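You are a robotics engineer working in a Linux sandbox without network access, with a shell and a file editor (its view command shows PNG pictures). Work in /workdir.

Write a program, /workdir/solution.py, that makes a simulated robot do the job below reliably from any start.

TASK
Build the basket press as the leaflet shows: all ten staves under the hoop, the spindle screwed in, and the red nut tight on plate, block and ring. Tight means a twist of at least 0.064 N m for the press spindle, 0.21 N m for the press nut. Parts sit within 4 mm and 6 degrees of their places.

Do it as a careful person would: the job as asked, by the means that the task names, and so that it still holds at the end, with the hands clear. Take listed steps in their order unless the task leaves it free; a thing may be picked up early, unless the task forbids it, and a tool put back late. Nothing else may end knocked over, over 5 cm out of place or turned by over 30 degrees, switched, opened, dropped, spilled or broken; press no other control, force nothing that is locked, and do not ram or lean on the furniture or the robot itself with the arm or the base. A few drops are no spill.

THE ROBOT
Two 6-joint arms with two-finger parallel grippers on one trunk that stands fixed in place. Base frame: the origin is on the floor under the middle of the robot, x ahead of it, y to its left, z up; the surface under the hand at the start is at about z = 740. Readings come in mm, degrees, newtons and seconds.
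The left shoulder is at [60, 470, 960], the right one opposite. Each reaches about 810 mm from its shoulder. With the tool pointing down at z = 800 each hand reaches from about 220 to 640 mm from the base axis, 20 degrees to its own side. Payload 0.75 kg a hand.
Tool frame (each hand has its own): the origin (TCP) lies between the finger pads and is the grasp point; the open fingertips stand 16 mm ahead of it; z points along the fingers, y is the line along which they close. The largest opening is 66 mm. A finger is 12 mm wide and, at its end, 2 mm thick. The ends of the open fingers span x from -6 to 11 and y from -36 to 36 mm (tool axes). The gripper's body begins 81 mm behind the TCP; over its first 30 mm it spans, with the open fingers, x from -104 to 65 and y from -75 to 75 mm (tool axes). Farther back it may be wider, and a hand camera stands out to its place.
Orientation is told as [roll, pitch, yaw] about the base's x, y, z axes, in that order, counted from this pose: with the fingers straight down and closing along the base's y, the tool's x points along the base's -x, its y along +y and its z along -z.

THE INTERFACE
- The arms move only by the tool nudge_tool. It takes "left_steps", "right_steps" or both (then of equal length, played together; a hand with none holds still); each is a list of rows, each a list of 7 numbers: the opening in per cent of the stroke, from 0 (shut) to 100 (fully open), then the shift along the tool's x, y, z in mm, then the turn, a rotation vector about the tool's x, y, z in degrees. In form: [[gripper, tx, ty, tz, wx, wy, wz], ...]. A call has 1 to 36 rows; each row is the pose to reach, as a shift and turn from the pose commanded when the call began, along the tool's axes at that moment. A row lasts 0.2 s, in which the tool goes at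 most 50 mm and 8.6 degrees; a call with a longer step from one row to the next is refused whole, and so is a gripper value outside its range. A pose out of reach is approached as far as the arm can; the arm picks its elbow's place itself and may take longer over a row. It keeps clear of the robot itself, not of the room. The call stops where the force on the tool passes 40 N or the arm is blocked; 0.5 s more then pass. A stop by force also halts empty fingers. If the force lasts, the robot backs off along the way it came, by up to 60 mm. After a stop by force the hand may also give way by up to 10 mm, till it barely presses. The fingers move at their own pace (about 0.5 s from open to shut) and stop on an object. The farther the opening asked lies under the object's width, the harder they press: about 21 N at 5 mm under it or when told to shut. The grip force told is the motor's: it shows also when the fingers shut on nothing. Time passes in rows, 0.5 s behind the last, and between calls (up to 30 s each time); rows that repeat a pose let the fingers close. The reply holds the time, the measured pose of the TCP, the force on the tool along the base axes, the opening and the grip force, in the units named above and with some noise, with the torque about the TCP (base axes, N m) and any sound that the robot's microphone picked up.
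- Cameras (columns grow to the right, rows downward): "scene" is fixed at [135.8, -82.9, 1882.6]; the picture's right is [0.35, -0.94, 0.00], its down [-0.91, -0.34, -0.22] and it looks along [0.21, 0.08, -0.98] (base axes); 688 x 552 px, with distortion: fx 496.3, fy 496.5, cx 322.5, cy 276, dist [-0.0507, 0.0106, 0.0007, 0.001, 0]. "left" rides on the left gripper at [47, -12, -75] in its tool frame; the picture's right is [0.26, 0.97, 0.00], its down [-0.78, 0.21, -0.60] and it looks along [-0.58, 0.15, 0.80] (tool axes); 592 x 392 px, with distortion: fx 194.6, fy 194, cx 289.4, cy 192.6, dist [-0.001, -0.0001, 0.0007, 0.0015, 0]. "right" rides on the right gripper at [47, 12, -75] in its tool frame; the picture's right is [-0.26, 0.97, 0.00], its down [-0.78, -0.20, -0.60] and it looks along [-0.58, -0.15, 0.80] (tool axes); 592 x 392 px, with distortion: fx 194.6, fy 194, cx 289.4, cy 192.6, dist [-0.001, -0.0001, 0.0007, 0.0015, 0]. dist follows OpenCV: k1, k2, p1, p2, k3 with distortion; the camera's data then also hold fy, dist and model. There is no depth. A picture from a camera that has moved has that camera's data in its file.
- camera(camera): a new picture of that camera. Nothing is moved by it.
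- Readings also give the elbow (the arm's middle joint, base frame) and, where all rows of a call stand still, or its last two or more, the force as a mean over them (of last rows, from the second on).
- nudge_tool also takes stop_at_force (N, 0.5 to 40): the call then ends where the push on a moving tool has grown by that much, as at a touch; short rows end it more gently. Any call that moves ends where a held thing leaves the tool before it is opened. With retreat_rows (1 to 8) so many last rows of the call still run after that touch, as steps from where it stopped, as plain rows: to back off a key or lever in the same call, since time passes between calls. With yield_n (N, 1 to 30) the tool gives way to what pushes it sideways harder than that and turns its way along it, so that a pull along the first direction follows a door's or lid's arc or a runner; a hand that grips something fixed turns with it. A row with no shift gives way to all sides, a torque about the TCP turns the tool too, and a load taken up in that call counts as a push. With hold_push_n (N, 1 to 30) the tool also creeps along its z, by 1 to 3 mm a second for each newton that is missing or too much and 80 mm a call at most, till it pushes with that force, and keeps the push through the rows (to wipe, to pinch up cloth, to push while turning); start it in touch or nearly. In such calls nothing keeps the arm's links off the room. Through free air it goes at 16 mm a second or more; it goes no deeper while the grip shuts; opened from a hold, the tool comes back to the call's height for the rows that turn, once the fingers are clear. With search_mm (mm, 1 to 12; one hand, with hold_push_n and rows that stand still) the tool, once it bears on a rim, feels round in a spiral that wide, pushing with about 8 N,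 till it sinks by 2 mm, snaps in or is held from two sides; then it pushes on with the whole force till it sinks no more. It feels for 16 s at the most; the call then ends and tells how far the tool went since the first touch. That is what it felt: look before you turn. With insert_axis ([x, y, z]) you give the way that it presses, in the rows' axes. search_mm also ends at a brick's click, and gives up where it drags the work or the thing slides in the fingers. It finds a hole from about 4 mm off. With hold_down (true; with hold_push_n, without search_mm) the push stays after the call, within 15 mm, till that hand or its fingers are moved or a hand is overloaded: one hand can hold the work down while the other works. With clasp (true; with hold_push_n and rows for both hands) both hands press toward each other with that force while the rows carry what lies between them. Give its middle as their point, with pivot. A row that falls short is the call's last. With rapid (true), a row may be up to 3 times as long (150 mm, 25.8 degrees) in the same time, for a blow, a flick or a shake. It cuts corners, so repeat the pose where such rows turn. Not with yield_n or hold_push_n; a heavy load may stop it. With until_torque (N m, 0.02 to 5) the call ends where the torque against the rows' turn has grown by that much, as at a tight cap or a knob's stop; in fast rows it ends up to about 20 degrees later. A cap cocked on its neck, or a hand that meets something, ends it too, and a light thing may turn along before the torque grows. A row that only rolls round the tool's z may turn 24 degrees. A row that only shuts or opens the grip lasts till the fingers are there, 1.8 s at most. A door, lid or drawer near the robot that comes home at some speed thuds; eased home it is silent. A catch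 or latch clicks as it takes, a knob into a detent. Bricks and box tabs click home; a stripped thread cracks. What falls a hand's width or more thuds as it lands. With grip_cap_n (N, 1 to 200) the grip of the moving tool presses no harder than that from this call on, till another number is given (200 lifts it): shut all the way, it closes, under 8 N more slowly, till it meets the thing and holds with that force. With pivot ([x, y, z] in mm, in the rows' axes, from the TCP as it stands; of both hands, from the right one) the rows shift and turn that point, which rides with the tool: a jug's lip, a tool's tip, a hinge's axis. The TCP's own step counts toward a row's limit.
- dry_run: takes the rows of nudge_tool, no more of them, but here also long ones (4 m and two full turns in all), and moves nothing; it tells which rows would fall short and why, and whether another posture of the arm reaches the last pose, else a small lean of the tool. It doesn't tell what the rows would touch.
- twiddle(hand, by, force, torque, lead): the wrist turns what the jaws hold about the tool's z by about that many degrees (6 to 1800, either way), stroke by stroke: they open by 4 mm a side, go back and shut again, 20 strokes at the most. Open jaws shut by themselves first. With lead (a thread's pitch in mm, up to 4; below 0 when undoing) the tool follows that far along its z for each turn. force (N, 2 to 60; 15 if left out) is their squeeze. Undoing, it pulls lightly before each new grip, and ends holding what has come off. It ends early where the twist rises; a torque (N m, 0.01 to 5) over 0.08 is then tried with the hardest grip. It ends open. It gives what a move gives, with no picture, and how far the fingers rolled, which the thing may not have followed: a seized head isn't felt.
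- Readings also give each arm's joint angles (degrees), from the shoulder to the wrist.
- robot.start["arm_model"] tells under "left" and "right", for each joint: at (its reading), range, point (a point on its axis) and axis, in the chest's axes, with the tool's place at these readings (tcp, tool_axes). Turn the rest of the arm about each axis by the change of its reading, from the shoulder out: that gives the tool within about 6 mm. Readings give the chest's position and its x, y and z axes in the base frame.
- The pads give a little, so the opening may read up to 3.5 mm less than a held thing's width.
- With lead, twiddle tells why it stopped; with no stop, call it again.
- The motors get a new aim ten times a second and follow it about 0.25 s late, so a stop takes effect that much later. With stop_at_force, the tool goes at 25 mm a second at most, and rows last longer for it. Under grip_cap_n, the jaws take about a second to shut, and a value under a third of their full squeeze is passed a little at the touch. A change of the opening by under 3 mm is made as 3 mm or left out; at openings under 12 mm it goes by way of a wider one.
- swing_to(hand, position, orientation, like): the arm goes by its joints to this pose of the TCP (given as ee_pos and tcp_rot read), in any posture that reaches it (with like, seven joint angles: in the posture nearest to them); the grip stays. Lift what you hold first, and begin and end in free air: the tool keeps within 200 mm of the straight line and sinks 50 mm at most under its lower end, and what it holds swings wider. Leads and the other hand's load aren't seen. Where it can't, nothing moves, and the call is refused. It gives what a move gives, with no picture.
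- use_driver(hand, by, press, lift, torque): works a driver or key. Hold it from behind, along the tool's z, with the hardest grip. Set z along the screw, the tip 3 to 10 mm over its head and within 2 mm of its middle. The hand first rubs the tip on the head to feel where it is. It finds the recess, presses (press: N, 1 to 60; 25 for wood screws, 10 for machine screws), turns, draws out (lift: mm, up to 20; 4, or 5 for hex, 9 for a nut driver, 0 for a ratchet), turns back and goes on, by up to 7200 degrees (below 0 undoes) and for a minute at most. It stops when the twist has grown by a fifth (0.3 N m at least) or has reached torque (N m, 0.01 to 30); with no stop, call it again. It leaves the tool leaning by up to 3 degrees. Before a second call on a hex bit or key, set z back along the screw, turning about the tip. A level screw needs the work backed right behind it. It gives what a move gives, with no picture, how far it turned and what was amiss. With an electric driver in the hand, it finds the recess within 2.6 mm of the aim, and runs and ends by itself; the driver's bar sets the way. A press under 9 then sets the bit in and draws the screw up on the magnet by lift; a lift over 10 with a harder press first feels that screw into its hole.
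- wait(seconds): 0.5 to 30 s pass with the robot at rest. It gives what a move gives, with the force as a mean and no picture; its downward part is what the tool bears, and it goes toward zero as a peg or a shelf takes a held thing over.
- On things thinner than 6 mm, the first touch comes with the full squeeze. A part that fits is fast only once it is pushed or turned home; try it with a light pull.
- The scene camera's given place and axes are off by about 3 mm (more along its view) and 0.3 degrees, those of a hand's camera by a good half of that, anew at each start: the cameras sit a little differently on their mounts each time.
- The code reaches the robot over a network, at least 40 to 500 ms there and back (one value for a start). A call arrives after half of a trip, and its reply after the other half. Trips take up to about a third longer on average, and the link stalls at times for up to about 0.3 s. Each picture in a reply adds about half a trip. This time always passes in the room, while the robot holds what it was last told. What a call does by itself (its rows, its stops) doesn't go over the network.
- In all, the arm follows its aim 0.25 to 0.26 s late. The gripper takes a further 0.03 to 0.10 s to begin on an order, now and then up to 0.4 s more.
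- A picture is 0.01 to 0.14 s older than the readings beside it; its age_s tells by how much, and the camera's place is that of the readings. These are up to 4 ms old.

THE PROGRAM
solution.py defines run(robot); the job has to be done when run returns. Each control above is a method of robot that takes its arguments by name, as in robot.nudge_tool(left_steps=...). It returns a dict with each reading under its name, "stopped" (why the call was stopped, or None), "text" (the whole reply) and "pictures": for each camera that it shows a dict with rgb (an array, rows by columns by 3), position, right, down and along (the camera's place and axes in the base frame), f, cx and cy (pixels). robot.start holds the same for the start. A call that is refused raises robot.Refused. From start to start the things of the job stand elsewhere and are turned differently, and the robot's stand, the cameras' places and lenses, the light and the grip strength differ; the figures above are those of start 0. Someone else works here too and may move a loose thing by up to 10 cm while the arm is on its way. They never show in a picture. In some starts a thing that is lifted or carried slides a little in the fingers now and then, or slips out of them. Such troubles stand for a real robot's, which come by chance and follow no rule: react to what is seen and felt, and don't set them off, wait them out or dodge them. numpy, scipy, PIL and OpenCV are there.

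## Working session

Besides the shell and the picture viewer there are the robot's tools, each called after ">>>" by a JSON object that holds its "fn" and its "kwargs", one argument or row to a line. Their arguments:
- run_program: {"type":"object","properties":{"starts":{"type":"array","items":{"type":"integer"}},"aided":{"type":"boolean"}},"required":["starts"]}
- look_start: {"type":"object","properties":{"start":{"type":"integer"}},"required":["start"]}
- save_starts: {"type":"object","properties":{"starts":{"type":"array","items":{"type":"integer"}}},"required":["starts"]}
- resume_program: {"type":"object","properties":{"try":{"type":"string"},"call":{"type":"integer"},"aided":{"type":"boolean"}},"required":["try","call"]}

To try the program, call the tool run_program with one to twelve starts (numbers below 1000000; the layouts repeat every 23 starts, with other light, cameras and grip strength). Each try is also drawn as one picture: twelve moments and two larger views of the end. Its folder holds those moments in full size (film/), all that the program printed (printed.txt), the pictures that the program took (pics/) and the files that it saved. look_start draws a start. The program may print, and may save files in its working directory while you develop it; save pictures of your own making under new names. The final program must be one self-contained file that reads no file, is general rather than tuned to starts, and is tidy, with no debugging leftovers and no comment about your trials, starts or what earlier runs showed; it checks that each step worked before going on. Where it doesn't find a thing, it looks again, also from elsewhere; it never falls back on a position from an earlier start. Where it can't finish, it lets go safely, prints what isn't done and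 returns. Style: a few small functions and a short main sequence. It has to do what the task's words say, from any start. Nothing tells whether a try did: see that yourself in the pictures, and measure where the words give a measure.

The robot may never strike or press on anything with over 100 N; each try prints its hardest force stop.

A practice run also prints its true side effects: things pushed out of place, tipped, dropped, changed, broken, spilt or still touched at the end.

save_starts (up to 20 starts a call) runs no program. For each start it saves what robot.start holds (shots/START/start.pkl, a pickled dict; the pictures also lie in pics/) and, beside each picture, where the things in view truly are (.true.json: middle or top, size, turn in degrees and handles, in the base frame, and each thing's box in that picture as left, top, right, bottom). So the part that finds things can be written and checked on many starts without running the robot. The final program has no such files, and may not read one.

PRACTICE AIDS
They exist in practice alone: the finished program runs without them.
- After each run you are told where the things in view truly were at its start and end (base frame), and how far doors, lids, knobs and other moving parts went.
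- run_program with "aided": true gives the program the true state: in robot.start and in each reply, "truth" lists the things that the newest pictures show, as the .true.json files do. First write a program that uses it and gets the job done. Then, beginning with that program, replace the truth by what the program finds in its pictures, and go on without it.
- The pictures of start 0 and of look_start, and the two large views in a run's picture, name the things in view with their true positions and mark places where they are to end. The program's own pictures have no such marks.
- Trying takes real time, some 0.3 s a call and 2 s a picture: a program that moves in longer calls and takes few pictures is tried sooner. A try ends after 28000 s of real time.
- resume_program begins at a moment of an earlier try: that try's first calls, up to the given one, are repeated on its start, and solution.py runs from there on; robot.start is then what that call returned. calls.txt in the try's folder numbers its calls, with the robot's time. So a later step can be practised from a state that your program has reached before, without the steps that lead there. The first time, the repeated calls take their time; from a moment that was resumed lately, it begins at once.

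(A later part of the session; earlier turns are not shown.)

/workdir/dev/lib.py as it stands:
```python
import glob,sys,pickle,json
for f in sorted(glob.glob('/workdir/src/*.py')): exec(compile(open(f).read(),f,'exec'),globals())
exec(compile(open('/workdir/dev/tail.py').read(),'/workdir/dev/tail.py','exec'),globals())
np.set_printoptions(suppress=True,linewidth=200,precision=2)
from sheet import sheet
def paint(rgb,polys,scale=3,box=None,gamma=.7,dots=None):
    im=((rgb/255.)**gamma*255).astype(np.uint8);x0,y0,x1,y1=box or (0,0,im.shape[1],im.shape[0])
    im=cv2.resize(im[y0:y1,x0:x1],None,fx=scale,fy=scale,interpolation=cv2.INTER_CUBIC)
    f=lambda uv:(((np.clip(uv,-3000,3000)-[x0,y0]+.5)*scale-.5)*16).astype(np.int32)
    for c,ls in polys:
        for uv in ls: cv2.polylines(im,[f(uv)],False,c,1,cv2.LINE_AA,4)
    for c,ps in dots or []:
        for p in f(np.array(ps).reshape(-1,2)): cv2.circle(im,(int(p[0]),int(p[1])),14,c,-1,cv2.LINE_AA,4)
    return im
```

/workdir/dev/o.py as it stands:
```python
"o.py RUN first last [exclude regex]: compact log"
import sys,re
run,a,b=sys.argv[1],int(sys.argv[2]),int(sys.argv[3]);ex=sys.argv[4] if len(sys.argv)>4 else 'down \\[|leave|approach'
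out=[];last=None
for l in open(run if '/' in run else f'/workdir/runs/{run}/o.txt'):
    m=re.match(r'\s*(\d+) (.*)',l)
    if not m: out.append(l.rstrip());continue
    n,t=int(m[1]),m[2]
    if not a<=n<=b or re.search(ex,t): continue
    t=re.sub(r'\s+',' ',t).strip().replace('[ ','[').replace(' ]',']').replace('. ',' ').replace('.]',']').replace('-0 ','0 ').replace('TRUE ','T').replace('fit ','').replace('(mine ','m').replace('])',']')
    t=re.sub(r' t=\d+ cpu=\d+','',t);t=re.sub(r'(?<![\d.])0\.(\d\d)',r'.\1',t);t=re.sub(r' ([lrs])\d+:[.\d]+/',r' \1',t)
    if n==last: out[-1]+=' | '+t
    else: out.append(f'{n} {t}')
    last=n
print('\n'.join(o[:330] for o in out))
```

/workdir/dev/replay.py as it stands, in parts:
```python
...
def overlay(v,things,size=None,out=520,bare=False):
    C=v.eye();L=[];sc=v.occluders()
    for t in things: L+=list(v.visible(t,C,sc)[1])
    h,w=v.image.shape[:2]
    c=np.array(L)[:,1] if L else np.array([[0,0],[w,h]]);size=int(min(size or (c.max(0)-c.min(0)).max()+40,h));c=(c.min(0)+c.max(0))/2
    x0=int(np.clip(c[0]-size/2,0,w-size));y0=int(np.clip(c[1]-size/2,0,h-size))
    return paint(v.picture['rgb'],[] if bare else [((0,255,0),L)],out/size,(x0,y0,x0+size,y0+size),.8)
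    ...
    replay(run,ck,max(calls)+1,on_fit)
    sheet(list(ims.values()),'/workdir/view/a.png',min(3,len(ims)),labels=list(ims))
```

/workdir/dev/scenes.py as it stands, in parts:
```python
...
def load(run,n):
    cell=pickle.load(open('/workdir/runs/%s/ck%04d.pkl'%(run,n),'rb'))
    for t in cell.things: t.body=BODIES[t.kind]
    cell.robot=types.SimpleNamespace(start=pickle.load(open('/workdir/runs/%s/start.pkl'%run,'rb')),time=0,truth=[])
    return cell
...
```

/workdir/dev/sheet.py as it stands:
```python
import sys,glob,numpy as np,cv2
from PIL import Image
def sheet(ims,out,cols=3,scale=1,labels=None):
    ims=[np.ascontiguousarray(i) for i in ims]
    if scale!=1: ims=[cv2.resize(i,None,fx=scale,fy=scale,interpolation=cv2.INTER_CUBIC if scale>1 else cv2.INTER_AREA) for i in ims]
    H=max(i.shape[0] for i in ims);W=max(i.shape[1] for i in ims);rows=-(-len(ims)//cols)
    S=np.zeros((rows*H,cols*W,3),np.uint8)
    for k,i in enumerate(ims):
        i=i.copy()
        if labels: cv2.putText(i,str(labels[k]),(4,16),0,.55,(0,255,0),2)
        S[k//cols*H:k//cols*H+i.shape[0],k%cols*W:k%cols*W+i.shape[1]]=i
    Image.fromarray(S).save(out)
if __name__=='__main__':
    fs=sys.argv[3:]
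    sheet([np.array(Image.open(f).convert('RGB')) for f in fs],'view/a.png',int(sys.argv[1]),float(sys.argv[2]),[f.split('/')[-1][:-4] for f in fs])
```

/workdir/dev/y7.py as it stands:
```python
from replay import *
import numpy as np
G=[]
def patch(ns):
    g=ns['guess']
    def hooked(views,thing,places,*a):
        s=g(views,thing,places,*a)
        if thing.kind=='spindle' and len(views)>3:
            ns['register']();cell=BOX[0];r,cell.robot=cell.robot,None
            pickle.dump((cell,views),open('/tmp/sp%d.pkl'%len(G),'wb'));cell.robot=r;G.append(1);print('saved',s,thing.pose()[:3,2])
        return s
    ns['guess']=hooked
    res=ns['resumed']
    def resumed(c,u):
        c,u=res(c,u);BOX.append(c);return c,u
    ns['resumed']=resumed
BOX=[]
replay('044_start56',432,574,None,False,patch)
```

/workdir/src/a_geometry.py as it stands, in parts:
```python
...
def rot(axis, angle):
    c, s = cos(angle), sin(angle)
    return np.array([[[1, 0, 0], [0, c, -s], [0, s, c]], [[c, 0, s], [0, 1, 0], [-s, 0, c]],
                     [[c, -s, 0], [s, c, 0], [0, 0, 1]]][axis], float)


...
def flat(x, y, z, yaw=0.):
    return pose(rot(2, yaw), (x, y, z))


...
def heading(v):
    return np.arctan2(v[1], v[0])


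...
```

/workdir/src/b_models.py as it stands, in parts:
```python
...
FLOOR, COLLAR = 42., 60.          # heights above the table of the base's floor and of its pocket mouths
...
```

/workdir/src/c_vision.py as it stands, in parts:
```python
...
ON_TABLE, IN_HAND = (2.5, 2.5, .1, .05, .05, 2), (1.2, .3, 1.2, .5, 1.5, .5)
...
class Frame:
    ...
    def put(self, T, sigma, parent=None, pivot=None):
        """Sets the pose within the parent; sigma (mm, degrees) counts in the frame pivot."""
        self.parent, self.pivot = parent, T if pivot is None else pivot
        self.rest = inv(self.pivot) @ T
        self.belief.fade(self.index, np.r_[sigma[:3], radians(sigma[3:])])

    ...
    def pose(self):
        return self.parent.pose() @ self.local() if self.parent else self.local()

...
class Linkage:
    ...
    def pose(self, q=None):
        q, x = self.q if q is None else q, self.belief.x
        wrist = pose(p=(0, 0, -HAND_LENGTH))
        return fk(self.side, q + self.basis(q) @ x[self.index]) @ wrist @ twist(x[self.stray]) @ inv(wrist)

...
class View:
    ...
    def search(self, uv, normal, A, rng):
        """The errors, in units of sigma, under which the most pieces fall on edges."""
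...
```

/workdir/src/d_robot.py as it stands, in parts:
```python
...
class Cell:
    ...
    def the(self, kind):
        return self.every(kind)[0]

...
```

>>> {"fn": "run_program", "kwargs": {
  "starts": [61,62,63,65,66,67],
  "aided": true
}}

```text
start 61: the program ran to its end; ended at 2752 s after 1356 calls; force stops 0; side effects: none; picture: runs/045_start61/film.png
truly, at the start (base frame, mm): oak stave middle [583.0, 257.0, 800.0], turned -116.0 degrees; oak stave middle [565.0, 219.0, 800.0], turned -116.0 degrees; oak stave middle [546.0, 182.0, 800.0], turned -116.0 degrees; oak stave middle [527.0, 144.0, 800.0], turned -116.0 degrees; oak stave middle [509.0, 106.0, 800.0], turned -116.0 degrees; oak stave middle [655.0, 221.0, 800.0], turned -116.0 degrees; oak stave middle [636.0, 184.0, 800.0], turned -116.0 degrees; oak stave middle [618.0, 146.0, 800.0], turned -116.0 degrees; oak stave middle [599.0, 109.0, 800.0], turned -116.0 degrees; oak stave middle [580.0, 71.0, 800.0], turned -116.0 degrees; basket hoop middle [395.0, -466.0, 749.0], turned -155.0 degrees; press plate middle [372.0, -26.0, 784.0], turned 69.0 degrees; pressure block middle [617.0, -263.0, 751.0], turned -53.0 degrees; thrust ring middle [539.0, -328.0, 745.0], turned -10.0 degrees; press spindle middle [589.0, -408.0, 819.0], turned -77.0 degrees; press nut middle [338.0, 134.0, 753.0], turned -27.0 degrees
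truly, at the end (base frame, mm): oak stave middle [602.0, -65.0, 832.0], turned 90.0 degrees; oak stave middle [498.0, -31.0, 832.0], turned -125.0 degrees; oak stave middle [591.0, -31.0, 832.0], turned -54.0 degrees; oak stave middle [592.0, -99.0, 832.0], turned -126.0 degrees; oak stave middle [563.0, -10.0, 832.0], turned -17.0 degrees; oak stave middle [563.0, -121.0, 832.0], turned -162.0 degrees; oak stave middle [527.0, -119.0, 832.0], turned -18.0 degrees; oak stave middle [487.0, -65.0, 832.0], turned -90.0 degrees; oak stave middle [499.0, -99.0, 832.0], turned -55.0 degrees; oak stave middle [528.0, -13.0, 832.0], turned -162.0 degrees; basket hoop middle [546.0, -66.0, 876.0], turned -159.0 degrees; press plate middle [545.0, -66.0, 826.0], turned 19.0 degrees; pressure block middle [546.0, -65.0, 881.0], turned -67.0 degrees; thrust ring middle [546.0, -65.0, 897.0], turned -69.0 degrees; press nut middle [545.0, -65.0, 915.0], turned -75.0 degrees; pressure gauge middle [468.0, 420.0, 790.0], turned -90.0 degrees
Trouble with the other five staves: no room for the right hand.
Trouble with the plate: the plate is not where it was.
The press is built.

start 62: the program ran to its end; ended at 2875 s after 1476 calls; force stops 0; side effects: none; picture: runs/045_start62/film.png
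truly, at the start (base frame, mm): oak stave middle [531.0, 294.0, 800.0], turned -84.0 degrees; oak stave middle [536.0, 252.0, 800.0], turned -84.0 degrees; oak stave middle [541.0, 210.0, 800.0], turned -84.0 degrees; oak stave middle [545.0, 168.0, 800.0], turned -84.0 degrees; oak stave middle [550.0, 127.0, 800.0], turned -84.0 degrees; oak stave middle [611.0, 302.0, 800.0], turned -84.0 degrees; oak stave middle [615.0, 261.0, 800.0], turned -84.0 degrees; oak stave middle [620.0, 219.0, 800.0], turned -84.0 degrees; oak stave middle [625.0, 177.0, 800.0], turned -84.0 degrees; oak stave middle [629.0, 136.0, 800.0], turned -84.0 degrees; basket hoop middle [349.0, -101.0, 749.0], turned -95.0 degrees; press plate middle [594.0, -206.0, 784.0], turned -31.0 degrees; pressure block middle [392.0, -308.0, 751.0], turned 25.0 degrees; thrust ring middle [691.0, -361.0, 745.0], turned 154.0 degrees; press spindle middle [590.0, -391.0, 819.0], turned -75.0 degrees; press nut middle [311.0, 94.0, 753.0], turned -74.0 degrees
truly, at the end (base frame, mm): oak stave middle [578.0, 37.0, 832.0], turned -162.0 degrees; oak stave middle [649.0, -15.0, 832.0], turned -90.0 degrees; oak stave middle [639.0, 17.0, 832.0], turned -54.0 degrees; oak stave middle [639.0, -47.0, 832.0], turned -126.0 degrees; oak stave middle [612.0, 37.0, 832.0], turned -18.0 degrees; oak stave middle [613.0, -69.0, 832.0], turned -161.0 degrees; oak stave middle [549.0, 19.0, 832.0], turned -126.0 degrees; oak stave middle [538.0, -15.0, 832.0], turned -90.0 degrees; oak stave middle [578.0, -70.0, 832.0], turned -18.0 degrees; oak stave middle [549.0, -49.0, 832.0], turned -54.0 degrees; basket hoop middle [593.0, -16.0, 876.0], turned 12.0 degrees; press plate middle [595.0, -15.0, 826.0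], turned 34.0 degrees; pressure block middle [595.0, -16.0, 881.0], turned 145.0 degrees; thrust ring middle [595.0, -16.0, 897.0], turned -133.0 degrees; press nut middle [595.0, -15.0, 915.0], turned -65.0 degrees; pressure gauge middle [518.0, 470.0, 790.0], turned -90.0 degrees
Trouble with the hoop: the hoop is not where it was.
Trouble with starting the spindle: a place is out of the right arm's reach.
Trouble with starting the spindle: the spindle slipped from the fingers.
The press is built.

start 63: the program ran to its end; ended at 2087 s after 1035 calls; force stops 0; side effects: none; picture: runs/045_start63/film.png
truly, at the start (base frame, mm): oak stave middle [504.0, 369.0, 800.0], turned -71.0 degrees; oak stave middle [518.0, 329.0, 800.0], turned -71.0 degrees; oak stave middle [532.0, 290.0, 800.0], turned -71.0 degrees; oak stave middle [559.0, 210.0, 800.0], turned -71.0 degrees; oak stave middle [580.0, 395.0, 800.0], turned -71.0 degrees; oak stave middle [594.0, 355.0, 800.0], turned -71.0 degrees; oak stave middle [607.0, 315.0, 800.0], turned -71.0 degrees; oak stave middle [621.0, 276.0, 800.0], turned -71.0 degrees; oak stave middle [635.0, 236.0, 800.0], turned -71.0 degrees; basket hoop middle [332.0, 24.0, 749.0], turned -152.0 degrees; press plate middle [533.0, -107.0, 784.0], turned -85.0 degrees; pressure block middle [697.0, -230.0, 751.0], turned 161.0 degrees; thrust ring middle [385.0, -218.0, 745.0], turned 172.0 degrees; press spindle middle [593.0, -274.0, 819.0], turned -69.0 degrees; press nut middle [276.0, 287.0, 753.0], turned 157.0 degrees; pressure gauge middle [468.0, 570.0, 790.0], turned -90.0 degrees
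truly, at the end (base frame, mm): oak stave middle [563.0, 31.0, 832.0], turned -162.0 degrees; oak stave middle [592.0, 119.0, 832.0], turned 126.0 degrees; oak stave middle [563.0, 139.0, 832.0], turned 162.0 degrees; oak stave middle [527.0, 140.0, 832.0], turned 18.0 degrees; oak stave middle [499.0, 119.0, 832.0], turned -126.0 degrees; oak stave middle [602.0, 85.0, 832.0], turned -90.0 degrees; oak stave middle [497.0, 51.0, 832.0], turned -53.0 degrees; oak stave middle [488.0, 85.0, 832.0], turned -90.0 degrees; oak stave middle [527.0, 30.0, 832.0], turned -18.0 degrees; oak stave middle [591.0, 52.0, 832.0], turned -126.0 degrees; basket hoop middle [544.0, 85.0, 876.0], turned -9.0 degrees; press plate middle [545.0, 85.0, 826.0], turned -51.0 degrees; pressure block middle [545.0, 86.0, 881.0], turned 163.0 degrees; thrust ring middle [545.0, 85.0, 897.0], turned -88.0 degrees; press nut middle [545.0, 85.0, 915.0], turned -134.0 degrees; pressure gauge middle [468.0, 570.0, 790.0], turned -90.0 degrees
The press is built.

start 65: the program ran to its end; ended at 2036 s after 1026 calls; force stops 0; side effects: none; picture: runs/045_start65/film.png
truly, at the start (base frame, mm): oak stave middle [469.0, 409.0, 800.0], turned -96.0 degrees; oak stave middle [464.0, 367.0, 800.0], turned -96.0 degrees; oak stave middle [460.0, 325.0, 800.0], turned -96.0 degrees; oak stave middle [456.0, 284.0, 800.0], turned -96.0 degrees; oak stave middle [452.0, 242.0, 800.0], turned -96.0 degrees; oak stave middle [548.0, 401.0, 800.0], turned -96.0 degrees; oak stave middle [544.0, 359.0, 800.0], turned -96.0 degrees; oak stave middle [540.0, 317.0, 800.0], turned -96.0 degrees; oak stave middle [536.0, 276.0, 800.0], turned -96.0 degrees; oak stave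 middle [531.0, 234.0, 800.0], turned -96.0 degrees; basket hoop middle [369.0, -122.0, 749.0], turned -144.0 degrees; press plate middle [617.0, -148.0, 784.0], turned -70.0 degrees; pressure block middle [583.0, -320.0, 751.0], turned 83.0 degrees; thrust ring middle [302.0, -289.0, 745.0], turned 79.0 degrees; press spindle middle [449.0, -339.0, 819.0], turned -103.0 degrees; press nut middle [377.0, 52.0, 753.0], turned 19.0 degrees
truly, at the end (base frame, mm): oak stave middle [498.0, 69.0, 832.0], turned -126.0 degrees; oak stave middle [528.0, -17.0, 832.0], turned 162.0 degrees; oak stave middle [592.0, 1.0, 832.0], turned 54.0 degrees; oak stave middle [590.0, 68.0, 832.0], turned 126.0 degrees; oak stave middle [603.0, 35.0, 832.0], turned -90.0 degrees; oak stave middle [501.0, 3.0, 832.0], turned 126.0 degrees; oak stave middle [487.0, 35.0, 832.0], turned 90.0 degrees; oak stave middle [563.0, -20.0, 832.0], turned 18.0 degrees; oak stave middle [527.0, 90.0, 832.0], turned -162.0 degrees; oak stave middle [563.0, 90.0, 832.0], turned 162.0 degrees; basket hoop middle [546.0, 36.0, 876.0], turned -125.0 degrees; press plate middle [545.0, 35.0, 826.0], turned -86.0 degrees; pressure block middle [545.0, 36.0, 881.0], turned 60.0 degrees; thrust ring middle [546.0, 35.0, 897.0], turned 143.0 degrees; press nut middle [545.0, 35.0, 915.0], turned 56.0 degrees; pressure gauge middle [468.0, 520.0, 790.0], turned -90.0 degrees
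Trouble with the ring: the ring slipped from the fingers.
The press is built.

start 66: the program ran to its end; ended at 1944 s after 989 calls; force stops 0; side effects: none; picture: runs/045_start66/film.png
truly, at the start (base frame, mm): oak stave middle [539.0, 429.0, 800.0], turned -112.0 degrees; oak stave middle [523.0, 390.0, 800.0], turned -112.0 degrees; oak stave middle [507.0, 352.0, 800.0], turned -112.0 degrees; oak stave middle [491.0, 313.0, 800.0], turned -112.0 degrees; oak stave middle [475.0, 274.0, 800.0], turned -112.0 degrees; oak stave middle [613.0, 399.0, 800.0], turned -112.0 degrees; oak stave middle [597.0, 360.0, 800.0], turned -112.0 degrees; oak stave middle [581.0, 321.0, 800.0], turned -112.0 degrees; oak stave middle [565.0, 282.0, 800.0], turned -112.0 degrees; oak stave middle [549.0, 243.0, 800.0], turned -112.0 degrees; basket hoop middle [396.0, -4.0, 749.0], turned -178.0 degrees; press plate middle [536.0, -55.0, 784.0], turned -89.0 degrees; pressure block middle [474.0, -302.0, 751.0], turned -20.0 degrees; thrust ring middle [388.0, -274.0, 745.0], turned 173.0 degrees; press spindle middle [464.0, -188.0, 819.0], turned -85.0 degrees; press nut middle [362.0, 165.0, 753.0], turned -104.0 degrees
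truly, at the end (base frame, mm): oak stave middle [591.0, 118.0, 832.0], turned -54.0 degrees; oak stave middle [562.0, 139.0, 832.0], turned -18.0 degrees; oak stave middle [527.0, 30.0, 832.0], turned -18.0 degrees; oak stave middle [499.0, 51.0, 832.0], turned -54.0 degrees; oak stave middle [602.0, 85.0, 832.0], turned 90.0 degrees; oak stave middle [501.0, 117.0, 832.0], turned 54.0 degrees; oak stave middle [563.0, 31.0, 832.0], turned -162.0 degrees; oak stave middle [527.0, 139.0, 832.0], turned 19.0 degrees; oak stave middle [591.0, 51.0, 832.0], turned -126.0 degrees; oak stave middle [488.0, 85.0, 832.0], turned -91.0 degrees; basket hoop middle [545.0, 82.0, 876.0], turned -105.0 degrees; press plate middle [544.0, 85.0, 826.0], turned -16.0 degrees; pressure block middle [545.0, 85.0, 881.0], turned -81.0 degrees; thrust ring middle [545.0, 85.0, 897.0], turned -83.0 degrees; press nut middle [545.0, 85.0, 915.0], turned 32.0 degrees; stave holder middle [537.0, 338.0, 754.0], turned -113.0 degrees
The press is built.

start 67: the program ran to its end; ended at 1700 s after 704 calls; force stops 0; side effects: none; picture: runs/045_start67/film.png
truly, at the start (base frame, mm): oak stave middle [455.0, 145.0, 800.0], turned -124.0 degrees; oak stave middle [432.0, 110.0, 800.0], turned -124.0 degrees; oak stave middle [409.0, 75.0, 800.0], turned -124.0 degrees; oak stave middle [386.0, 40.0, 800.0], turned -124.0 degrees; oak stave middle [362.0, 5.0, 800.0], turned -124.0 degrees; oak stave middle [522.0, 101.0, 800.0], turned -124.0 degrees; oak stave middle [499.0, 66.0, 800.0], turned -124.0 degrees; oak stave middle [475.0, 31.0, 800.0], turned -124.0 degrees; oak stave middle [452.0, -4.0, 800.0], turned -124.0 degrees; oak stave middle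 [429.0, -39.0, 800.0], turned -124.0 degrees; basket hoop middle [318.0, -372.0, 749.0], turned 113.0 degrees; press plate middle [555.0, -364.0, 784.0], turned 111.0 degrees; pressure block middle [764.0, -399.0, 751.0], turned -126.0 degrees; thrust ring middle [467.0, -471.0, 745.0], turned 43.0 degrees; press spindle middle [592.0, -533.0, 819.0], turned -92.0 degrees; press nut middle [329.0, -166.0, 753.0], turned -36.0 degrees
truly, at the end (base frame, mm): oak stave middle [501.0, -197.0, 832.0], turned 126.0 degrees; oak stave middle [563.0, -220.0, 832.0], turned -162.0 degrees; oak stave middle [591.0, -199.0, 832.0], turned -127.0 degrees; oak stave middle [527.0, -111.0, 832.0], turned -162.0 degrees; oak stave middle [592.0, -131.0, 832.0], turned 126.0 degrees; oak stave middle [491.0, -165.0, 832.0], turned -90.0 degrees; oak stave middle [528.0, -217.0, 832.0], turned 162.0 degrees; oak stave middle [602.0, -165.0, 832.0], turned -90.0 degrees; oak stave middle [562.0, -110.0, 832.0], turned 162.0 degrees; oak stave middle [500.0, -132.0, 832.0], turned -126.0 degrees; basket hoop middle [548.0, -166.0, 876.0], turned -105.0 degrees; press plate middle [555.0, -364.0, 784.0], turned 111.0 degrees; pressure block middle [764.0, -399.0, 751.0], turned -126.0 degrees; thrust ring middle [467.0, -471.0, 745.0], turned 43.0 degrees; press spindle middle [568.0, -148.0, 843.0], turned -93.0 degrees; press nut middle [329.0, -166.0, 753.0], turned -36.0 degrees
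Trouble with starting the spindle: the spindle is not in its place.
Trouble with starting the spindle: neither hand can bring the spindle to its place.
Trouble with starting the spindle: neither hand can bring the spindle to its place.
Trouble with starting the spindle: neither hand can bring the spindle to its place.
Trouble with starting the spindle: neither hand can bring the spindle to its place.
Trouble with starting the spindle: neither hand can bring the spindle to its place.
Not done: starting the spindle, screwing the spindle in, the plate, the block, the ring, starting the nut, tightening the nut, the last look
```

```bash
cd /workdir && n=$(grep "STEP \['starting the spindle" runs/045_start67/o.txt | head -1 | awk '{print $1}'); python3 dev/o.py 045_start67 $n 720 'leave|approach' | cut -c1-330 | head -50
```

```text
470 base 11 .62* .67 r243 l191 | guess hoop .71* .71 | placed [0.8 0.9 0 0.1 0 -0] T[545 -164 876] yaw -107 tilt 0 m[2.7 4.8 1] | STEP ['centring the hoop'] | STEP ['starting the spindle'] | plan spindle R0/w13/t20/z136/d0 to seat
474 base 17 .47* .50 .50 r35 | holder 2 .62* .66 r51
476 holder 2 .78* r133
480 gripped 12.8 miss [-0.1 -0.4 0.5] [-0.4 -0.1 0.2]
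484 spindle 1 .87* r33 | in hand [-0.3 0.1 0.7 -0.1 -0.4 0.1] T[589 -535 895] yaw -91 tilt 1 m[3.6 6.6 -0.3]
488 base 18 .59* .65 r334 l219 | spindle 1 .67* .69 l47 | shown [0.2 0.3 -2.7 0 -0.5 0] T[377 0 911] yaw -16 tilt 0 m[3.3 2.3 0.7]
491 base 12 .55* .57 r302 | spindle 1 .60* r35
496 base 12 .58* .63 r310 l289 | spindle 1 .44* .33 .67* l13 | align [-11.9 1.9 -3.2 1 7.7 -0.3] T[544 -169 856] yaw -19 tilt 8 m[2.3 6.4 0.7]
502 base 12 .57* .60 r298 l289 | spindle 1 .22* .28 .55* l15 | align [-21 2.8 0.3 1.4 8.7 -0.2] T[542 -177 857] yaw -26 tilt 12 m[1.9 6.9 3]
508 base 12 .60* .60 r319 l291 | spindle 1 .26* .39* .53* l12 | align [-0.5 2.4 -4.3 0.6 1.7 -0.1] T[545 -167 855] yaw -27 tilt 5 m[1.2 8.4 1.2]
513 base 12 .60* .62 r317 l290 | spindle 1 .37* .47* .37 l14 | align [-2.1 -0.5 1.5 0.1 2.3 -0.2] T[547 -166 861] yaw -27 tilt 5 m[1.2 6 1]
517 down [1.5 0.4 8.8] 1.6 [2.1 1 -0.5]
518 down [-0.6 0.5 8.8] 2.6 [-1.8 -0.5 -2.3]
519 down [3.2 0.6 6.9] 5.8 [1.9 0 -1.2]
520 down [-1.3 0 5.7] 5.6 [0.7 0.4 -3]
521 down [0.3 0.8 3] 7.8 [2.5 0.6 1.7]
522 down [3.5 1.9 3] 11.9 [1.3 -0.1 4.8]
524 pulled [-4.7 -1.8 7] [0.5 0.5 -3.9] T[539 -169 862] yaw -96 tilt 5 m[5.3 6.1 0.1]
529 base 12 .58* .60 r255 l302 | guess spindle .25* .30* | spindle 1 .28* .34 .38* r34 l14 | placed [0.1 0 -1.4 0.1 -0.3 -0] T[568 -148 843] yaw -93 tilt 24 m[-20.9 -12.9 10.1] | TROUBLE the spindle is not in its place
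534 spindle 1 .21* .21 .36* r23
539 base 19 .51* .50 .49 l697
541 base 19 .52* .53 .54 l433
543 base 19 .57* .56 l302
546 base 19 .53* .53 .54 r462
548 base 19 .55* .54 .53 r742
550 base 19 .50* .52 .52 r550
551 guess spindle .31* .16 .13 .28 .32 .16 .12 | searched .31 base [547.5 -160.2 854.5] [0 0 1] T[568 -148 843] yaw -93 tilt 24 m[-20.5 -12.2 11.5]
555 base 19 .49* .49 .49 l695
557 base 19 .56* .56 l390
559 base 19 .58* .57 l279
562 base 19 .58* .59 r460
564 base 19 .53* .53 .51 r732
566 base 19 .51* .51 .53 r558
567 guess spindle .33* .15 .28 .21 .24 .26 .32 | searched .33 base [547.6 -160.4 854.5] [0 0 1] T[568 -148 843] yaw -93 tilt 24 m[-20.4 -12.4 11.5] | TROUBLE neither hand can bring the spindle to its place
571 base 19 .44* .52 .52 l564
573 base 19 .56* .56 l397
575 base 19 .57* .60 l257
579 base 19 .51* .50 .50 r474
581 base 19 .56* .54 r708
583 base 19 .56* .57 r506
584 guess spindle .38* .13 .08 .14 .17 .17 .18 | searched .38 base [547.5 -160.8 854.5] [0 0 1] T[568 -148 843] yaw -93 tilt 24 m[-20.5 -12.8 11.5]
588 base 19 .52* .52 .55 l693
590 base 19 .55* .55 .55 l402
592 base 19 .55* .56 l280
595 base 19 .54* .53 .53 r492
597 base 19 .55* .54 .54 r700
599 base 19 .51* .53 .52 r592
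600 guess spindle .35* .16 .30 .26 .19 .11 .14 | searched .35 base [547.6 -161.2 854.6] [0 0 1] T[568 -148 843] yaw -93 tilt 24 m[-20.4 -13.2 11.6] | TROUBLE neither hand can bring the spindle to its place
604 base 19 .53* .53 .54 l658
606 base 19 .58* .60 l413
```

```bash
cd /workdir && for s in 61 62 63 65 66; do n=$(grep "STEP \['the last look" runs/045_start$s/o.txt | head -1 | awk '{print $1}'); echo == $s; python3 dev/o.py 045_start$s $n 2000 'leave|approach|base 1' | cut -c1-230; done
```

```text
== 61
1329 guess nut .79* | entry 196 height -0.2 T[545 -65 915] yaw -75 tilt 0 m[-0.9 -2.4 0.3] | STEP ['the last look']
1333 hoop [2 -1.6 126.3] T[547 -67 876] yaw -157 tilt 0 m[-1.1 -2.1 0.3] | FORCED [2 -1.6]
1352 guess hoop .67* .76* | placed [0.5 0.1 -1.1 0 0.1 -0] T[546 -66 876] yaw -159 tilt 0 m[-1.8 -2 -0.1] | STEP []
1356 END
== 62
1411 guess nut .74* | entry 203 height -0.2 T[595 -15 915] yaw -65 tilt 0 m[4.9 -0.7 0.3] | STEP ['the last look']
1416 hoop [0.5 0.8 126.1] T[595 -15 876] yaw 7 tilt 0 m[5.4 -0.2 0.1] | FORCED [0.5 0.8]
1435 guess hoop .69* .79* | placed [-0.9 0.3 -1.4 0 0.1 0] T[595 -14 876] yaw 6 tilt 0 m[4.7 -0.9 -0.4]
1453 guess hoop .73* .83* | placed [0.4 -3.5 -1.1 -0.2 0.2 0] T[592 -17 876] yaw 10 tilt 0 m[4.6 -0.4 -0.1]
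1472 guess hoop .64* .68 | placed [0.1 -3.2 -0.1 -0.2 -0.2 0] T[593 -16 876] yaw 12 tilt 0 m[3.8 -0.9 0.9] | STEP []
1476 END
== 63
986 guess nut .91* | entry 214 height -0.2 T[545 85 915] yaw -134 tilt 0 m[2.6 -3.3 0.2] | STEP ['the last look']
990 hoop [-1 -0.5 126] T[543 85 876] yaw -9 tilt 0 m[3.3 -3.6 -0.2] | FORCED [-1 -0.5]
1009 guess hoop .63* .68* | placed [-1 -0.9 -1.6 -0.1 0.2 -0] T[544 86 876] yaw -9 tilt 0 m[2.1 -3.4 -0.8]
1031 guess hoop .54* .78* | placed [-0.2 -0.4 -1.6 0 -0.1 -0] T[544 85 876] yaw -9 tilt 0 m[2.9 -3 -0.8] | STEP []
1035 END
== 65
997 guess nut .90* | entry 229 height -0.2 T[545 35 915] yaw 56 tilt 0 m[-2.2 1.9 0] | STEP ['the last look']
1001 hoop [1.7 -1 126.2] T[546 35 876] yaw -126 tilt 0 m[-1.6 1.1 -0.1] | FORCED [1.7 -1]
1021 guess hoop .67* .85* | placed [-0.6 0.6 -1.4 0 -0.3 -0] T[546 36 876] yaw -125 tilt 0 m[-3.1 1.9 -0.7] | STEP []
1026 END
== 66
919 guess nut .90* | entry 200 height -0.1 T[545 85 915] yaw 32 tilt 0 m[-4.3 0.9 0.4] | STEP ['the last look']
923 hoop [1.2 -0.7 125.9] T[546 85 876] yaw -101 tilt 0 m[-4.3 0.3 -0.1] | FORCED [1.2 -0.7]
943 guess hoop .60* .83* | placed [1.7 3.2 -1.7 -0.2 0.1 0] T[548 84 876] yaw -104 tilt 0 m[-4 1.4 -0.7]
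963 guess hoop .76* .86* | placed [1.3 0.6 -1.3 -0.1 -0.2 -0] T[545 84 876] yaw -105 tilt 0 m[-3.5 1 -0.3]
985 guess hoop .64* .83* | placed [3.2 -0.1 -1.8 0 0.1 -0] T[545 82 876] yaw -105 tilt 0 m[-3.7 0.9 -0.8] | STEP []
989 END
```

```bash
cd /workdir && cat > dev/y9.py <<'E'
import glob,re,sys,numpy as np
from collections import defaultdict
np.set_printoptions(suppress=True,precision=1,linewidth=200)
D=defaultdict(list);N=defaultdict(list)
for f in sorted(sum([glob.glob('/workdir/runs/%s*/o.txt'%a) for a in sys.argv[1:]],[])):
    kind=None
    for l in open(f):
        if m:=re.search(r'plan (\w+) ([LR])',l): kind,side,first=m[1],m[2],True
        if (m:=re.search(r'align \[(.*?)\]',l)) and first:
            first=False;D[kind,side].append([float(x) for x in m[1].split()])
        if kind=='spindle' and 'pulled' in l: N[f.split('/')[-2]].append(round(float(re.search(r'\[(.*?)\]',l)[1].split()[2])))
for k,v in sorted(D.items()):
    v=np.array(v);print(k,len(v),'z pct',np.percentile(v[:,2],[0,10,50,90,100]),'xy',np.percentile(np.hypot(v[:,0],v[:,1]),[50,90,100]),'tilt',np.percentile(np.hypot(v[:,3],v[:,4]),[50,90,100]))
print(' '.join('%s:%s'%(k[-2:],','.join(map(str,v))) for k,v in N.items()))
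E
python3 dev/y9.py 035 036 037 044 045; grep "pulled" runs/03[5-7]*/o.txt runs/04[45]*/o.txt | grep -c . 
```

```text
('block', 'L') 1 z pct [3.1 3.1 3.1 3.1 3.1] xy [1. 1. 1.] tilt [0.1 0.1 0.1]
('block', 'R') 26 z pct [-5.  -2.6  1.1  4.8  9. ] xy [1.3 2.5 2.9] tilt [0.3 0.7 0.8]
('hoop', 'L') 17 z pct [-9.4 -5.4 -1.9  2.1  4.2] xy [2.7 4.  4.4] tilt [0.5 1.2 1.6]
('hoop', 'R') 14 z pct [-14.4 -12.   -3.8   0.4   2.9] xy [3.4 4.8 6.3] tilt [1.3 1.7 2.2]
('nut', 'L') 22 z pct [-6.  -4.2 -1.   4.2  6.3] xy [1.9 4.2 6.4] tilt [0.4 0.7 0.8]
('nut', 'R') 6 z pct [-5.5 -4.4 -2.8 -1.3 -0.7] xy [1.4 2.2 2.6] tilt [0.3 0.4 0.4]
('plate', 'L') 2 z pct [-3.2 -3.  -2.1 -1.1 -0.9] xy [2.4 2.4 2.4] tilt [0.9 1.1 1.1]
('plate', 'R') 26 z pct [-6.2 -5.3 -2.9 -0.5  1.4] xy [3.7 4.9 6.3] tilt [1.5 1.8 2.1]
('ring', 'L') 1 z pct [4.4 4.4 4.4 4.4 4.4] xy [5.2 5.2 5.2] tilt [0.4 0.4 0.4]
('ring', 'R') 25 z pct [-4.9 -4.1  0.2  4.9  7.8] xy [1.6 2.8 3.2] tilt [0.3 0.5 0.8]
('spindle', 'L') 10 z pct [-3.7 -3.2 -1.6  1.4  4.9] xy [1.5 2.7 4.8] tilt [0.5 0.8 1.2]
('spindle', 'R') 20 z pct [-5.2 -4.3 -2.5  1.1 37. ] xy [ 2.5  6.1 12.1] tilt [0.5 3.9 7.8]
('stave', 'L') 317 z pct [-6.6 -2.9 -0.9  2.6 35.3] xy [ 1.9  3.8 12.1] tilt [0.4 1.1 4.7]
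('stave', 'R') 78 z pct [-5.5 -4.1 -2.6  1.8 35.9] xy [3.  5.3 8.2] tilt [0.6 1.1 5. ]
24:4 25:35,-1 26:1 30:4 39:12,24,1 24:2 25:2 27:20,3 28:3 29:4 32:1 34:2 35:2 46:3 48:2 49:1 51:1 52:2 53:3 55:0 58:0 59:17,17,19,1 61:1 62:18,0 63:3 65:1 66:6 67:7
59
```

```bash
cd /workdir && n=$(grep "STEP \['starting the spindle" runs/045_start62/o.txt | head -1 | awk '{print $1}'); m=$(grep "STEP \['screwing" runs/045_start62/o.txt | head -1 | awk '{print $1}'); python3 dev/o.py 045_start62 $n $m 'leave|approach|base 19' | cut -c1-300 | head -70
```

```text
700 base 11 .78* r270 l199 | guess hoop .61* .82* | placed [0.1 -0.3 -1.7 0 0 0] T[595 -14 876] yaw 7 tilt 0 m[4.7 -2.9 -0.7] | STEP ['centring the hoop'] | STEP ['starting the spindle'] | plan spindle R7/w13/t50/z136/d0 to seat
704 holder 2 .76* r67
706 holder 2 .81* r69
711 gripped 12.8 miss [0.8 -0.5 0.1] [-0.3 0.1 0.2]
715 spindle 1 .81* r43 | in hand [0.4 0 -0.7 -0.2 0.2 0.2] T[585 -392 894] yaw -75 tilt 3 m[4.3 -0.5 1.6]
720 base 18 .61* .62 r146 l457 | spindle 1 .72* .74 l52 | shown [-0.2 0.1 1.6 0 0.7 0] T[372 0 904] yaw 134 tilt 1 m[5.9 0.2 1.2]
723 base 12 .62* .62 r331 | spindle 1 .83* r43
728 base 12 .69* .68 r339 l296 | spindle 1 .15* .58* l14 | align [-3.7 -1.4 1.8 -0.4 0.2 -0.5] T[595 -18 861] yaw 73 tilt 0 m[4.6 -2.2 1.3]
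733 base 12 .68* .71 r361 l290 | spindle 1 .50* .50 .50 l15 | align [0.1 1.9 -0.8 -0.8 -0.2 0] T[592 -14 859] yaw 74 tilt 1 m[4.8 -2 0.7]
737 down [0.5 -0.2 7.8] 0.9 [0 -0.6 -2.1]
738 down [0.8 0.6 5.3] 3.3 [2.7 2.5 -1.3]
739 down [2.8 -1.6 3.1] 6.1 [-4.9 -4 -1.1]
740 down [5 -0.1 0.7] 7.9 [-6.2 -3.6 -0.7]
741 down [5 0.2 0.7] 9.6 [2.6 1.9 -0.1]
743 pulled [-5.7 5 17.8] [-3.1 -3.1 -2] T[576 -21 871] yaw 14 tilt 18 m[22.2 2.2 -3.2]
747 base 12 .67* .67 r372 l289 | spindle 1 .26* .28 .68* l14 | align [-35.1 5.9 -1.5 1.7 14.8 -0] T[588 -33 857] yaw 84 tilt 17 m[3.7 1.5 -0.5]
753 base 12 .69* .69 r308 l295 | spindle 1 .24* .52* .50 l15 | align [-5.7 3.3 5 0.4 1.9 0.1] T[593 -22 866] yaw 84 tilt 7 m[3.1 3.1 -0.6]
758 base 12 .68* .69 r314 l288 | spindle 1 .67* .65 l15 | align [-1.3 0 1 -0.6 1.4 -0.3] T[596 -19 862] yaw 83 tilt 6 m[3.1 3 -0.5]
762 down [-0.6 0.6 10.5] 1.1 [-2.3 -0.7 -2.4]
763 down [1.4 1.2 11.3] 6.9 [0.5 0.1 -1.5]
764 down [0.5 0.5 10.5] 7.1 [-4.3 -2.8 -1.5]
765 down [1.9 0.3 9.9] 11.5 [-3.6 -1.5 -1.6] | TROUBLE a place is out of the right arm's reach
770 base 18 .58* .59 None l446 | spindle 1 .70* .73 l51 | shown [0.7 0.5 4 -0.1 22.3 0.2] T[377 1 918] yaw 144 tilt 6 m[6.5 -3.1 -1]
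772 REPLY nudge_tool stopped in row 7 (right hand): the held thing left the tool; the commanded pose is now the measured one ['heard: thud']
792 guess spindle .63* .62 .24 .47 .45 .46 | searched .63 None [264.9 -31.3 746.9] [1 0 -0] T[267 -29 747] yaw 107 tilt 90 m[-2.1 -2.3 -0.1]
807 guess spindle .67* .67 .46 .42 .15 .34 | searched .67 None [271.5 -29.3 746.7] [1 0 -0] T[267 -29 747] yaw 107 tilt 90 m[4.5 -0.3 -0.3] | plan spindle L14/w13/t-80/z62/d0 to [380 0 840]
811 base 18 .64* .63 l160 | spindle 1 .64* .70 l59
813 base 18 .53* .55 .54 l150 | spindle 1 .73* l72
817 gripped 12.8 miss [-0.1 0.2 -0.4] [-0.5 -0.6 0.1]
819 REPLY nudge_tool stopped in row 3 (left hand): the held thing left the tool; the commanded pose is now the measured one [] | TROUBLE the spindle slipped from the fingers
839 guess spindle .66* .63 .54 .46 .15 .42 | searched .66 None [269.8 -27.4 746.7] [0 -1 -0] T[263 -28 747] yaw 107 tilt 90 m[6.8 0.6 -0.3]
855 guess spindle .61* .55 .46 .16 .51 .10 | searched .61 None [269.8 -27.6 746.8] [0 -1 -0] T[263 -28 747] yaw 107 tilt 90 m[6.8 0.4 -0.2] | plan spindle L15/w13/t-90/z60/d0 to [380 0 840]
859 base 18 .73* l176 | spindle 1 .67* .73 l61
861 base 18 .70* .71 l141 | spindle 1 .67* .72 l74
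867 gripped 12.8 miss [0.1 -0.1 -0.2] [0.7 -0.3 0.5]
872 spindle 1 .80* l45 | in hand [0.4 0 0.1 0 -2.3 0.2] T[263 -26 789] yaw 107 tilt 90 m[6.5 -0.6 -1.4]
873 plan spindle R13/w13/t50/z136/d0 to seat
877 base 18 .63* .64 r303 | spindle 1 .71* .74 r37
879 base 18 .59* .59 r312 | spindle 1 .65* .73 r46
884 gripped 12.8 miss [-0.1 -0.2 -0.1] [-0.4 -0.2 0.6]
891 spindle 1 .79* r43 | in hand [0.9 0.2 0 -0.2 0.2 0.3] T[374 1 911] yaw -149 tilt 1 m[5.5 0.2 -0.2]
896 base 18 .61* .63 r150 l447 | spindle 1 .71* .67 l50 | shown [-0.5 0.4 1.2 -0.6 0.9 0.8] T[375 -1 907] yaw 1 tilt 1 m[5.6 -1.3 0.1]
899 base 12 .65* .64 r299 | spindle 1 .79* r42
904 base 12 .69* .70 r349 l288 | spindle 1 .26* .53* .53 l14 | align [-5.3 0.6 -4.5 0.2 1.1 -0.2] T[593 -18 855] yaw -59 tilt 0 m[5.2 -2.2 0.9]
909 base 12 .70* .71 r363 l288 | spindle 1 .53* .55 .55 l15 | align [-1.4 2.8 -1.3 0.1 0.6 0] T[592 -14 858] yaw -59 tilt 0 m[4.8 -2.5 1.1]
914 base 12 .72* .71 r358 l289 | spindle 1 .45* .45 .45 l15 | align [0.1 1.5 1 -0.1 0.1 -0.2] T[593 -14 861] yaw -59 tilt 0 m[5 -1.9 0.5]
918 down [-2.1 0.3 7.5] 0.0 [-2.2 -1.4 -2.7]
919 down [1.7 1 11.7] 5.2 [-6.5 -3 -2.1]
920 down [0.2 0.1 11.3] 5.8 [0.5 0.6 -2.8]
921 down [0.1 -0.3 5.7] 0.0 [4.4 2.6 -1]
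922 down [2.5 -0.4 2.5] 1.8 [6.8 5.3 -1.2]
923 down [2.6 -0.3 2.6] 5.4 [-5.5 -2.5 -2.7]
924 down [2.8 0.6 2.4] 8.8 [5.5 1.4 3.6]
925 down [2.9 1.5 2.3] 12.1 [1 -0.1 6.1]
927 pulled [-0.7 -0.4 0.5] [5.9 1.8 -14] T[595 -15 854] yaw -127 tilt 0 m[3.2 -1.7 0.4]
932 base 12 .74* r308 l297 | guess spindle .62* .66 | placed [0.1 0.3 0 -0.2 0 -0] T[595 -15 854] yaw -126 tilt 0 m[4.7 -0.9 0.5] | STEP ['screwing the spindle in'] | strokes right 70 R0/w13/t50/z136
```

```bash
cd /workdir && cat > dev/y10.py <<'E'
import glob,re,sys,numpy as np
for f in sorted(sum([glob.glob('/workdir/runs/%s*/o.txt'%a) for a in sys.argv[2:]],[])):
    kind=None;d=[]
    for l in open(f):
        if m:=re.search(r'plan (\w+) (\S+)',l): kind,pl=m[1],m[2]
        if 'align' in l: d=[]
        if m:=re.search(r'down \[(.*?)\] (\S+)',l): d.append([float(x) for x in m[1].split()]+[float(m[2])])
        if kind==sys.argv[1] and 'pulled' in l:
            a=re.findall(r'\[(.*?)\]',l);t=re.search(r'tilt (\S+)',l)
            print(f.split('/')[-2][-2:],pl[0]+pl.split('/')[2],'rise',a[0].split()[2],'Fz',a[1].split()[2],'tilt',t and t[1],' '.join('%.0f,%.0f,%.1f'%tuple(x[:3]) for x in d[-4:]),'owed',d and d[-1][3])
E
python3 dev/y10.py spindle 033 034 035 036 037 044 045;echo; python3 dev/y10.py nut 035 036 037 044 045 | cut -d' ' -f1-6 | tr '\n' ';'
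```

```text
t0 Rt50 rise 19.1 Fz -1.9 tilt 1 2,0,5.5 2,1,5.3 3,3,5.2 owed 9.7
t0 Rt50 rise 3. Fz -10.7 tilt 0 2,1,7.1 3,4,6.8 4,5,6.4 owed 12.0
31 Rt30 rise 3. Fz -16.8 tilt 0 3,1,9.9 4,2,9.9 owed 10.6
33 Lt20 rise 9.2 Fz -13.7 tilt 0 1,0,3.3 1,-0,3.2 1,0,3.1 owed 10.6
44 Rt20 rise 14.9 Fz -3.4 tilt 3 2,4,5.1 3,7,3.8 5,9,3.9 owed 13.8
44 Rt20 rise 5.3 Fz -17.4 tilt 0 -2,0,2.7 -1,1,2.7 -0,1,2.6 0,1,2.5 owed 12.4
24 Lt40 rise 3.7 Fz -16. tilt 0 2,-2,10.1 2,-2,8.1 5,-5,9.3 owed 16.2
25 Rt50 rise 34.6 Fz -2.4 tilt 19 -1,1,1.3 0,1,1.9 0,1,2.0 1,1,2.3 owed 10.6
25 Rt50 rise -0.9 Fz -2.1 tilt 11 1,2,5.2 1,1,4.8 4,2,4.4 owed 10.2
26 Rt50 rise 0.7 Fz -14. tilt 0 0,0,5.7 1,1,5.7 owed 9.4
30 Lt40 rise 4. Fz -16.8 tilt 0 2,-3,10.5 1,-3,6.8 2,-2,4.7 4,-3,4.8 owed 9.3
39 Rt50 rise 12.5 Fz -2. tilt 1 2,1,7.1 4,2,7.7 owed 9.5
39 Rt50 rise 24.4 Fz -2.4 tilt 2 -0,-1,3.4 2,1,3.1 2,2,3.2 3,3,3.0 owed 12.3
39 Rt50 rise 0.9 Fz -13.8 tilt 0 0,2,7.5 1,4,7.3 owed 9.7
24 Lt40 rise 2.2 Fz -17.4 tilt 0 1,-3,5.9 4,-4,4.7 8,-6,4.7 owed 11.4
25 Rt50 rise 1.8 Fz -12.5 tilt 0 3,-0,3.6 4,1,3.4 4,3,3.1 owed 9.4
27 Lt30 rise 20.5 Fz -3.2 tilt 1 2,-2,5.9 4,-3,3.9 6,-4,4.1 owed 12.8
27 Lt30 rise 3.4 Fz -19.6 tilt 0 -0,2,3.7 0,2,3.6 1,2,3.5 owed 11.4
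28 Rt50 rise 3.3 Fz -15.3 tilt 0 -1,0,4.1 -1,1,4.1 owed 9.9
29 Lt40 rise 3.6 Fz -13.4 tilt 0 0,-1,8.7 2,-2,8.6 owed 9.7
32 Rt50 rise 1.4 Fz -11.1 tilt 0 1,1,3.3 2,2,3.1 2,2,3.1 owed 9.8
34 Rt30 rise 2. Fz -18.5 tilt 0 2,-1,3.3 2,-0,3.2 3,0,3.1 3,1,3.0 owed 12.9
35 Rt40 rise 1.8 Fz -15.4 tilt 0 1,1,4.5 2,3,4.3 2,4,4.3 owed 11.1
46 Lt40 rise 2.6 Fz -16.3 tilt None 2,-2,6.1 1,-0,4.1 3,-0,3.8 5,-1,3.6 owed 11.5
48 Rt50 rise 2.5 Fz -14.5 tilt None 1,2,5.8 -0,-0,5.6 2,2,5.4 2,3,5.3 owed 11.1
49 Rt50 rise 1.4 Fz -12.8 tilt None -0,0,4.1 2,4,4.0 3,6,3.9 owed 10.6
51 Rt50 rise 1. Fz -11.4 tilt None 2,1,3.9 3,3,2.5 3,4,2.2 3,4,2.2 owed 11.3
52 Lt40 rise 2.1 Fz -16.1 tilt None 2,-0,5.4 2,-0,5.4 3,-0,5.2 4,-1,5.0 owed 11.7
53 Lt40 rise 3.3 Fz -17. tilt None -0,0,7.3 1,-0,6.6 3,-1,6.5 owed 11.0
55 Rt50 rise 0.3 Fz -10.8 tilt None -0,3,5.9 -1,2,6.0 0,4,5.8 2,6,5.3 owed 11.4
58 Rt40 rise 0.5 Fz -11.2 tilt None -1,-0,4.3 -0,2,4.0 0,4,4.1 1,5,4.0 owed 10.7
59 Rt50 rise 17.1 Fz -1.9 tilt None -0,0,3.4 1,2,3.5 2,4,3.4 2,6,3.4 owed 13.3
59 Rt50 rise 16.9 Fz -1.8 tilt None 2,1,3.2 3,3,3.0 4,5,2.9 owed 10.0
59 Rt50 rise 18.6 Fz -1.5 tilt None -0,1,5.5 1,2,3.6 1,3,3.2 owed 10.2
59 Rt50 rise 0.7 Fz -13.2 tilt None 2,1,4.9 3,2,3.0 3,2,3.0 3,3,2.9 owed 12.6
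61 Rt30 rise 0.6 Fz -12. tilt 0 -0,2,5.1 0,3,4.8 2,4,4.7 owed 11.2
62 Rt50 rise 17.8 Fz -2. tilt 18 1,1,5.3 3,-2,3.1 5,-0,0.7 5,0,0.7 owed 9.6
62 Rt50 rise 0.5 Fz -14. tilt 0 2,-0,2.5 3,-0,2.6 3,1,2.4 3,2,2.3 owed 12.1
63 Lt30 rise 2.6 Fz -18. tilt 0 2,-1,6.2 1,-0,6.2 -0,0,6.4 2,-1,6.3 owed 11.8
65 Rt50 rise 1.2 Fz -13.4 tilt 0 0,-2,3.7 0,-1,3.6 owed 9.3
66 Lt30 rise 6.2 Fz -14.1 tilt 0 -0,0,6.8 2,-1,5.5 5,-2,5.4 11,-2,5.0 owed 13.4
67 Rt20 rise 7. Fz -3.9 tilt 5 3,1,6.9 -1,-0,5.7 0,1,3.0 4,2,3.0 owed 11.9

24 Lt30 rise 1.4 Fz -11.7;26 Lt30 rise 0.5 Fz -13.6;30 Lt30 rise 0.5 Fz -15.7;39 Rt50 rise 0.7 Fz -15.3;24 Lt30 rise 0.6 Fz -16.;25 Lt30 rise 2.3 Fz -12.6;27 Lt20 rise 0.4 Fz -14.6;28 Rt50 rise 2.6 Fz -11.6;32 Lt30 rise 0.7 Fz -17.1;34 Rt40 rise 3.8 Fz -13.4;35 Lt50 rise 1.8 Fz -15.8;46 Lt30 rise 0.7 Fz -15.7;48 Lt30 rise 0.9 Fz -17.;49 Lt30 rise 0.5 Fz -14.4;51 Rt50 rise 3.5 Fz -17.4;52 Lt30 rise 0.6 Fz -13.8;55 Lt30 rise 0.9 Fz -17.4;59 Lt40 rise 1.4 Fz -23.2;61 Rt40 rise 5.4 Fz -14.9;62 Rt50 rise 1.3 Fz -15.5;63 Lt30 rise 2.5 Fz -14.5;65 Lt30 rise 0.6 Fz -14.9;66 Lt20 rise 0.9 Fz -16.4;
```

```bash
cd /workdir && export OMP_NUM_THREADS=1 OPENBLAS_NUM_THREADS=1 && ls runs/045_start67/ck* | tr '\n' ' ' && sed -e "s/replay('044_start56',432,574/replay('045_start67',529,600/; s#/tmp/sp%d#/tmp/lean%d#" dev/y7.py > dev/y11.py && time python3 dev/y11.py && cat > dev/y12.py <<'E'
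from scenes import *
from replay import overlay
cell,views=pickle.load(open('/tmp/lean0.pkl','rb'));t=cell.the('spindle');base=cell.the('base')
t.put(base.pose()@flat(0,0,FLOOR,heading((23,17))-heading(base.pose()[:,0]))@pose(rot(1,radians(24))),ON_TABLE)
sheet([overlay(v,[t],size=130,out=390) for v in views[:6]],'/workdir/view/a.png',3)
E
python3 dev/y12.py
```

```text
runs/045_start67/ck0000.pkl runs/045_start67/ck0045.pkl runs/045_start67/ck0083.pkl runs/045_start67/ck0121.pkl runs/045_start67/ck0160.pkl runs/045_start67/ck0196.pkl runs/045_start67/ck0231.pkl runs/045_start67/ck0269.pkl runs/045_start67/ck0307.pkl runs/045_start67/ck0340.pkl runs/045_start67/ck0382.pkl runs/045_start67/ck0425.pkl runs/045_start67/ck0470.pkl runs/045_start67/ck0529.pkl runs/045_start67/ck0567.pkl runs/045_start67/ck0600.pkl runs/045_start67/ck0635.pkl runs/045_start67/ck0668.pkl runs/045_start67/ck0704.pkl saved 0.3063063063063063 [-0.  0.  1.]
saved 0.32644628099173556 [-0.  0.  1.]
Trouble with starting the spindle: neither hand can bring the spindle to its place.
saved 0.375 [-0.  0.  1.]
saved 0.35046728971962615 [-0.  0.  1.]
Trouble with starting the spindle: neither hand can bring the spindle to its place.
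real	2m23.832s
user	2m23.122s
sys	0m0.620s
```

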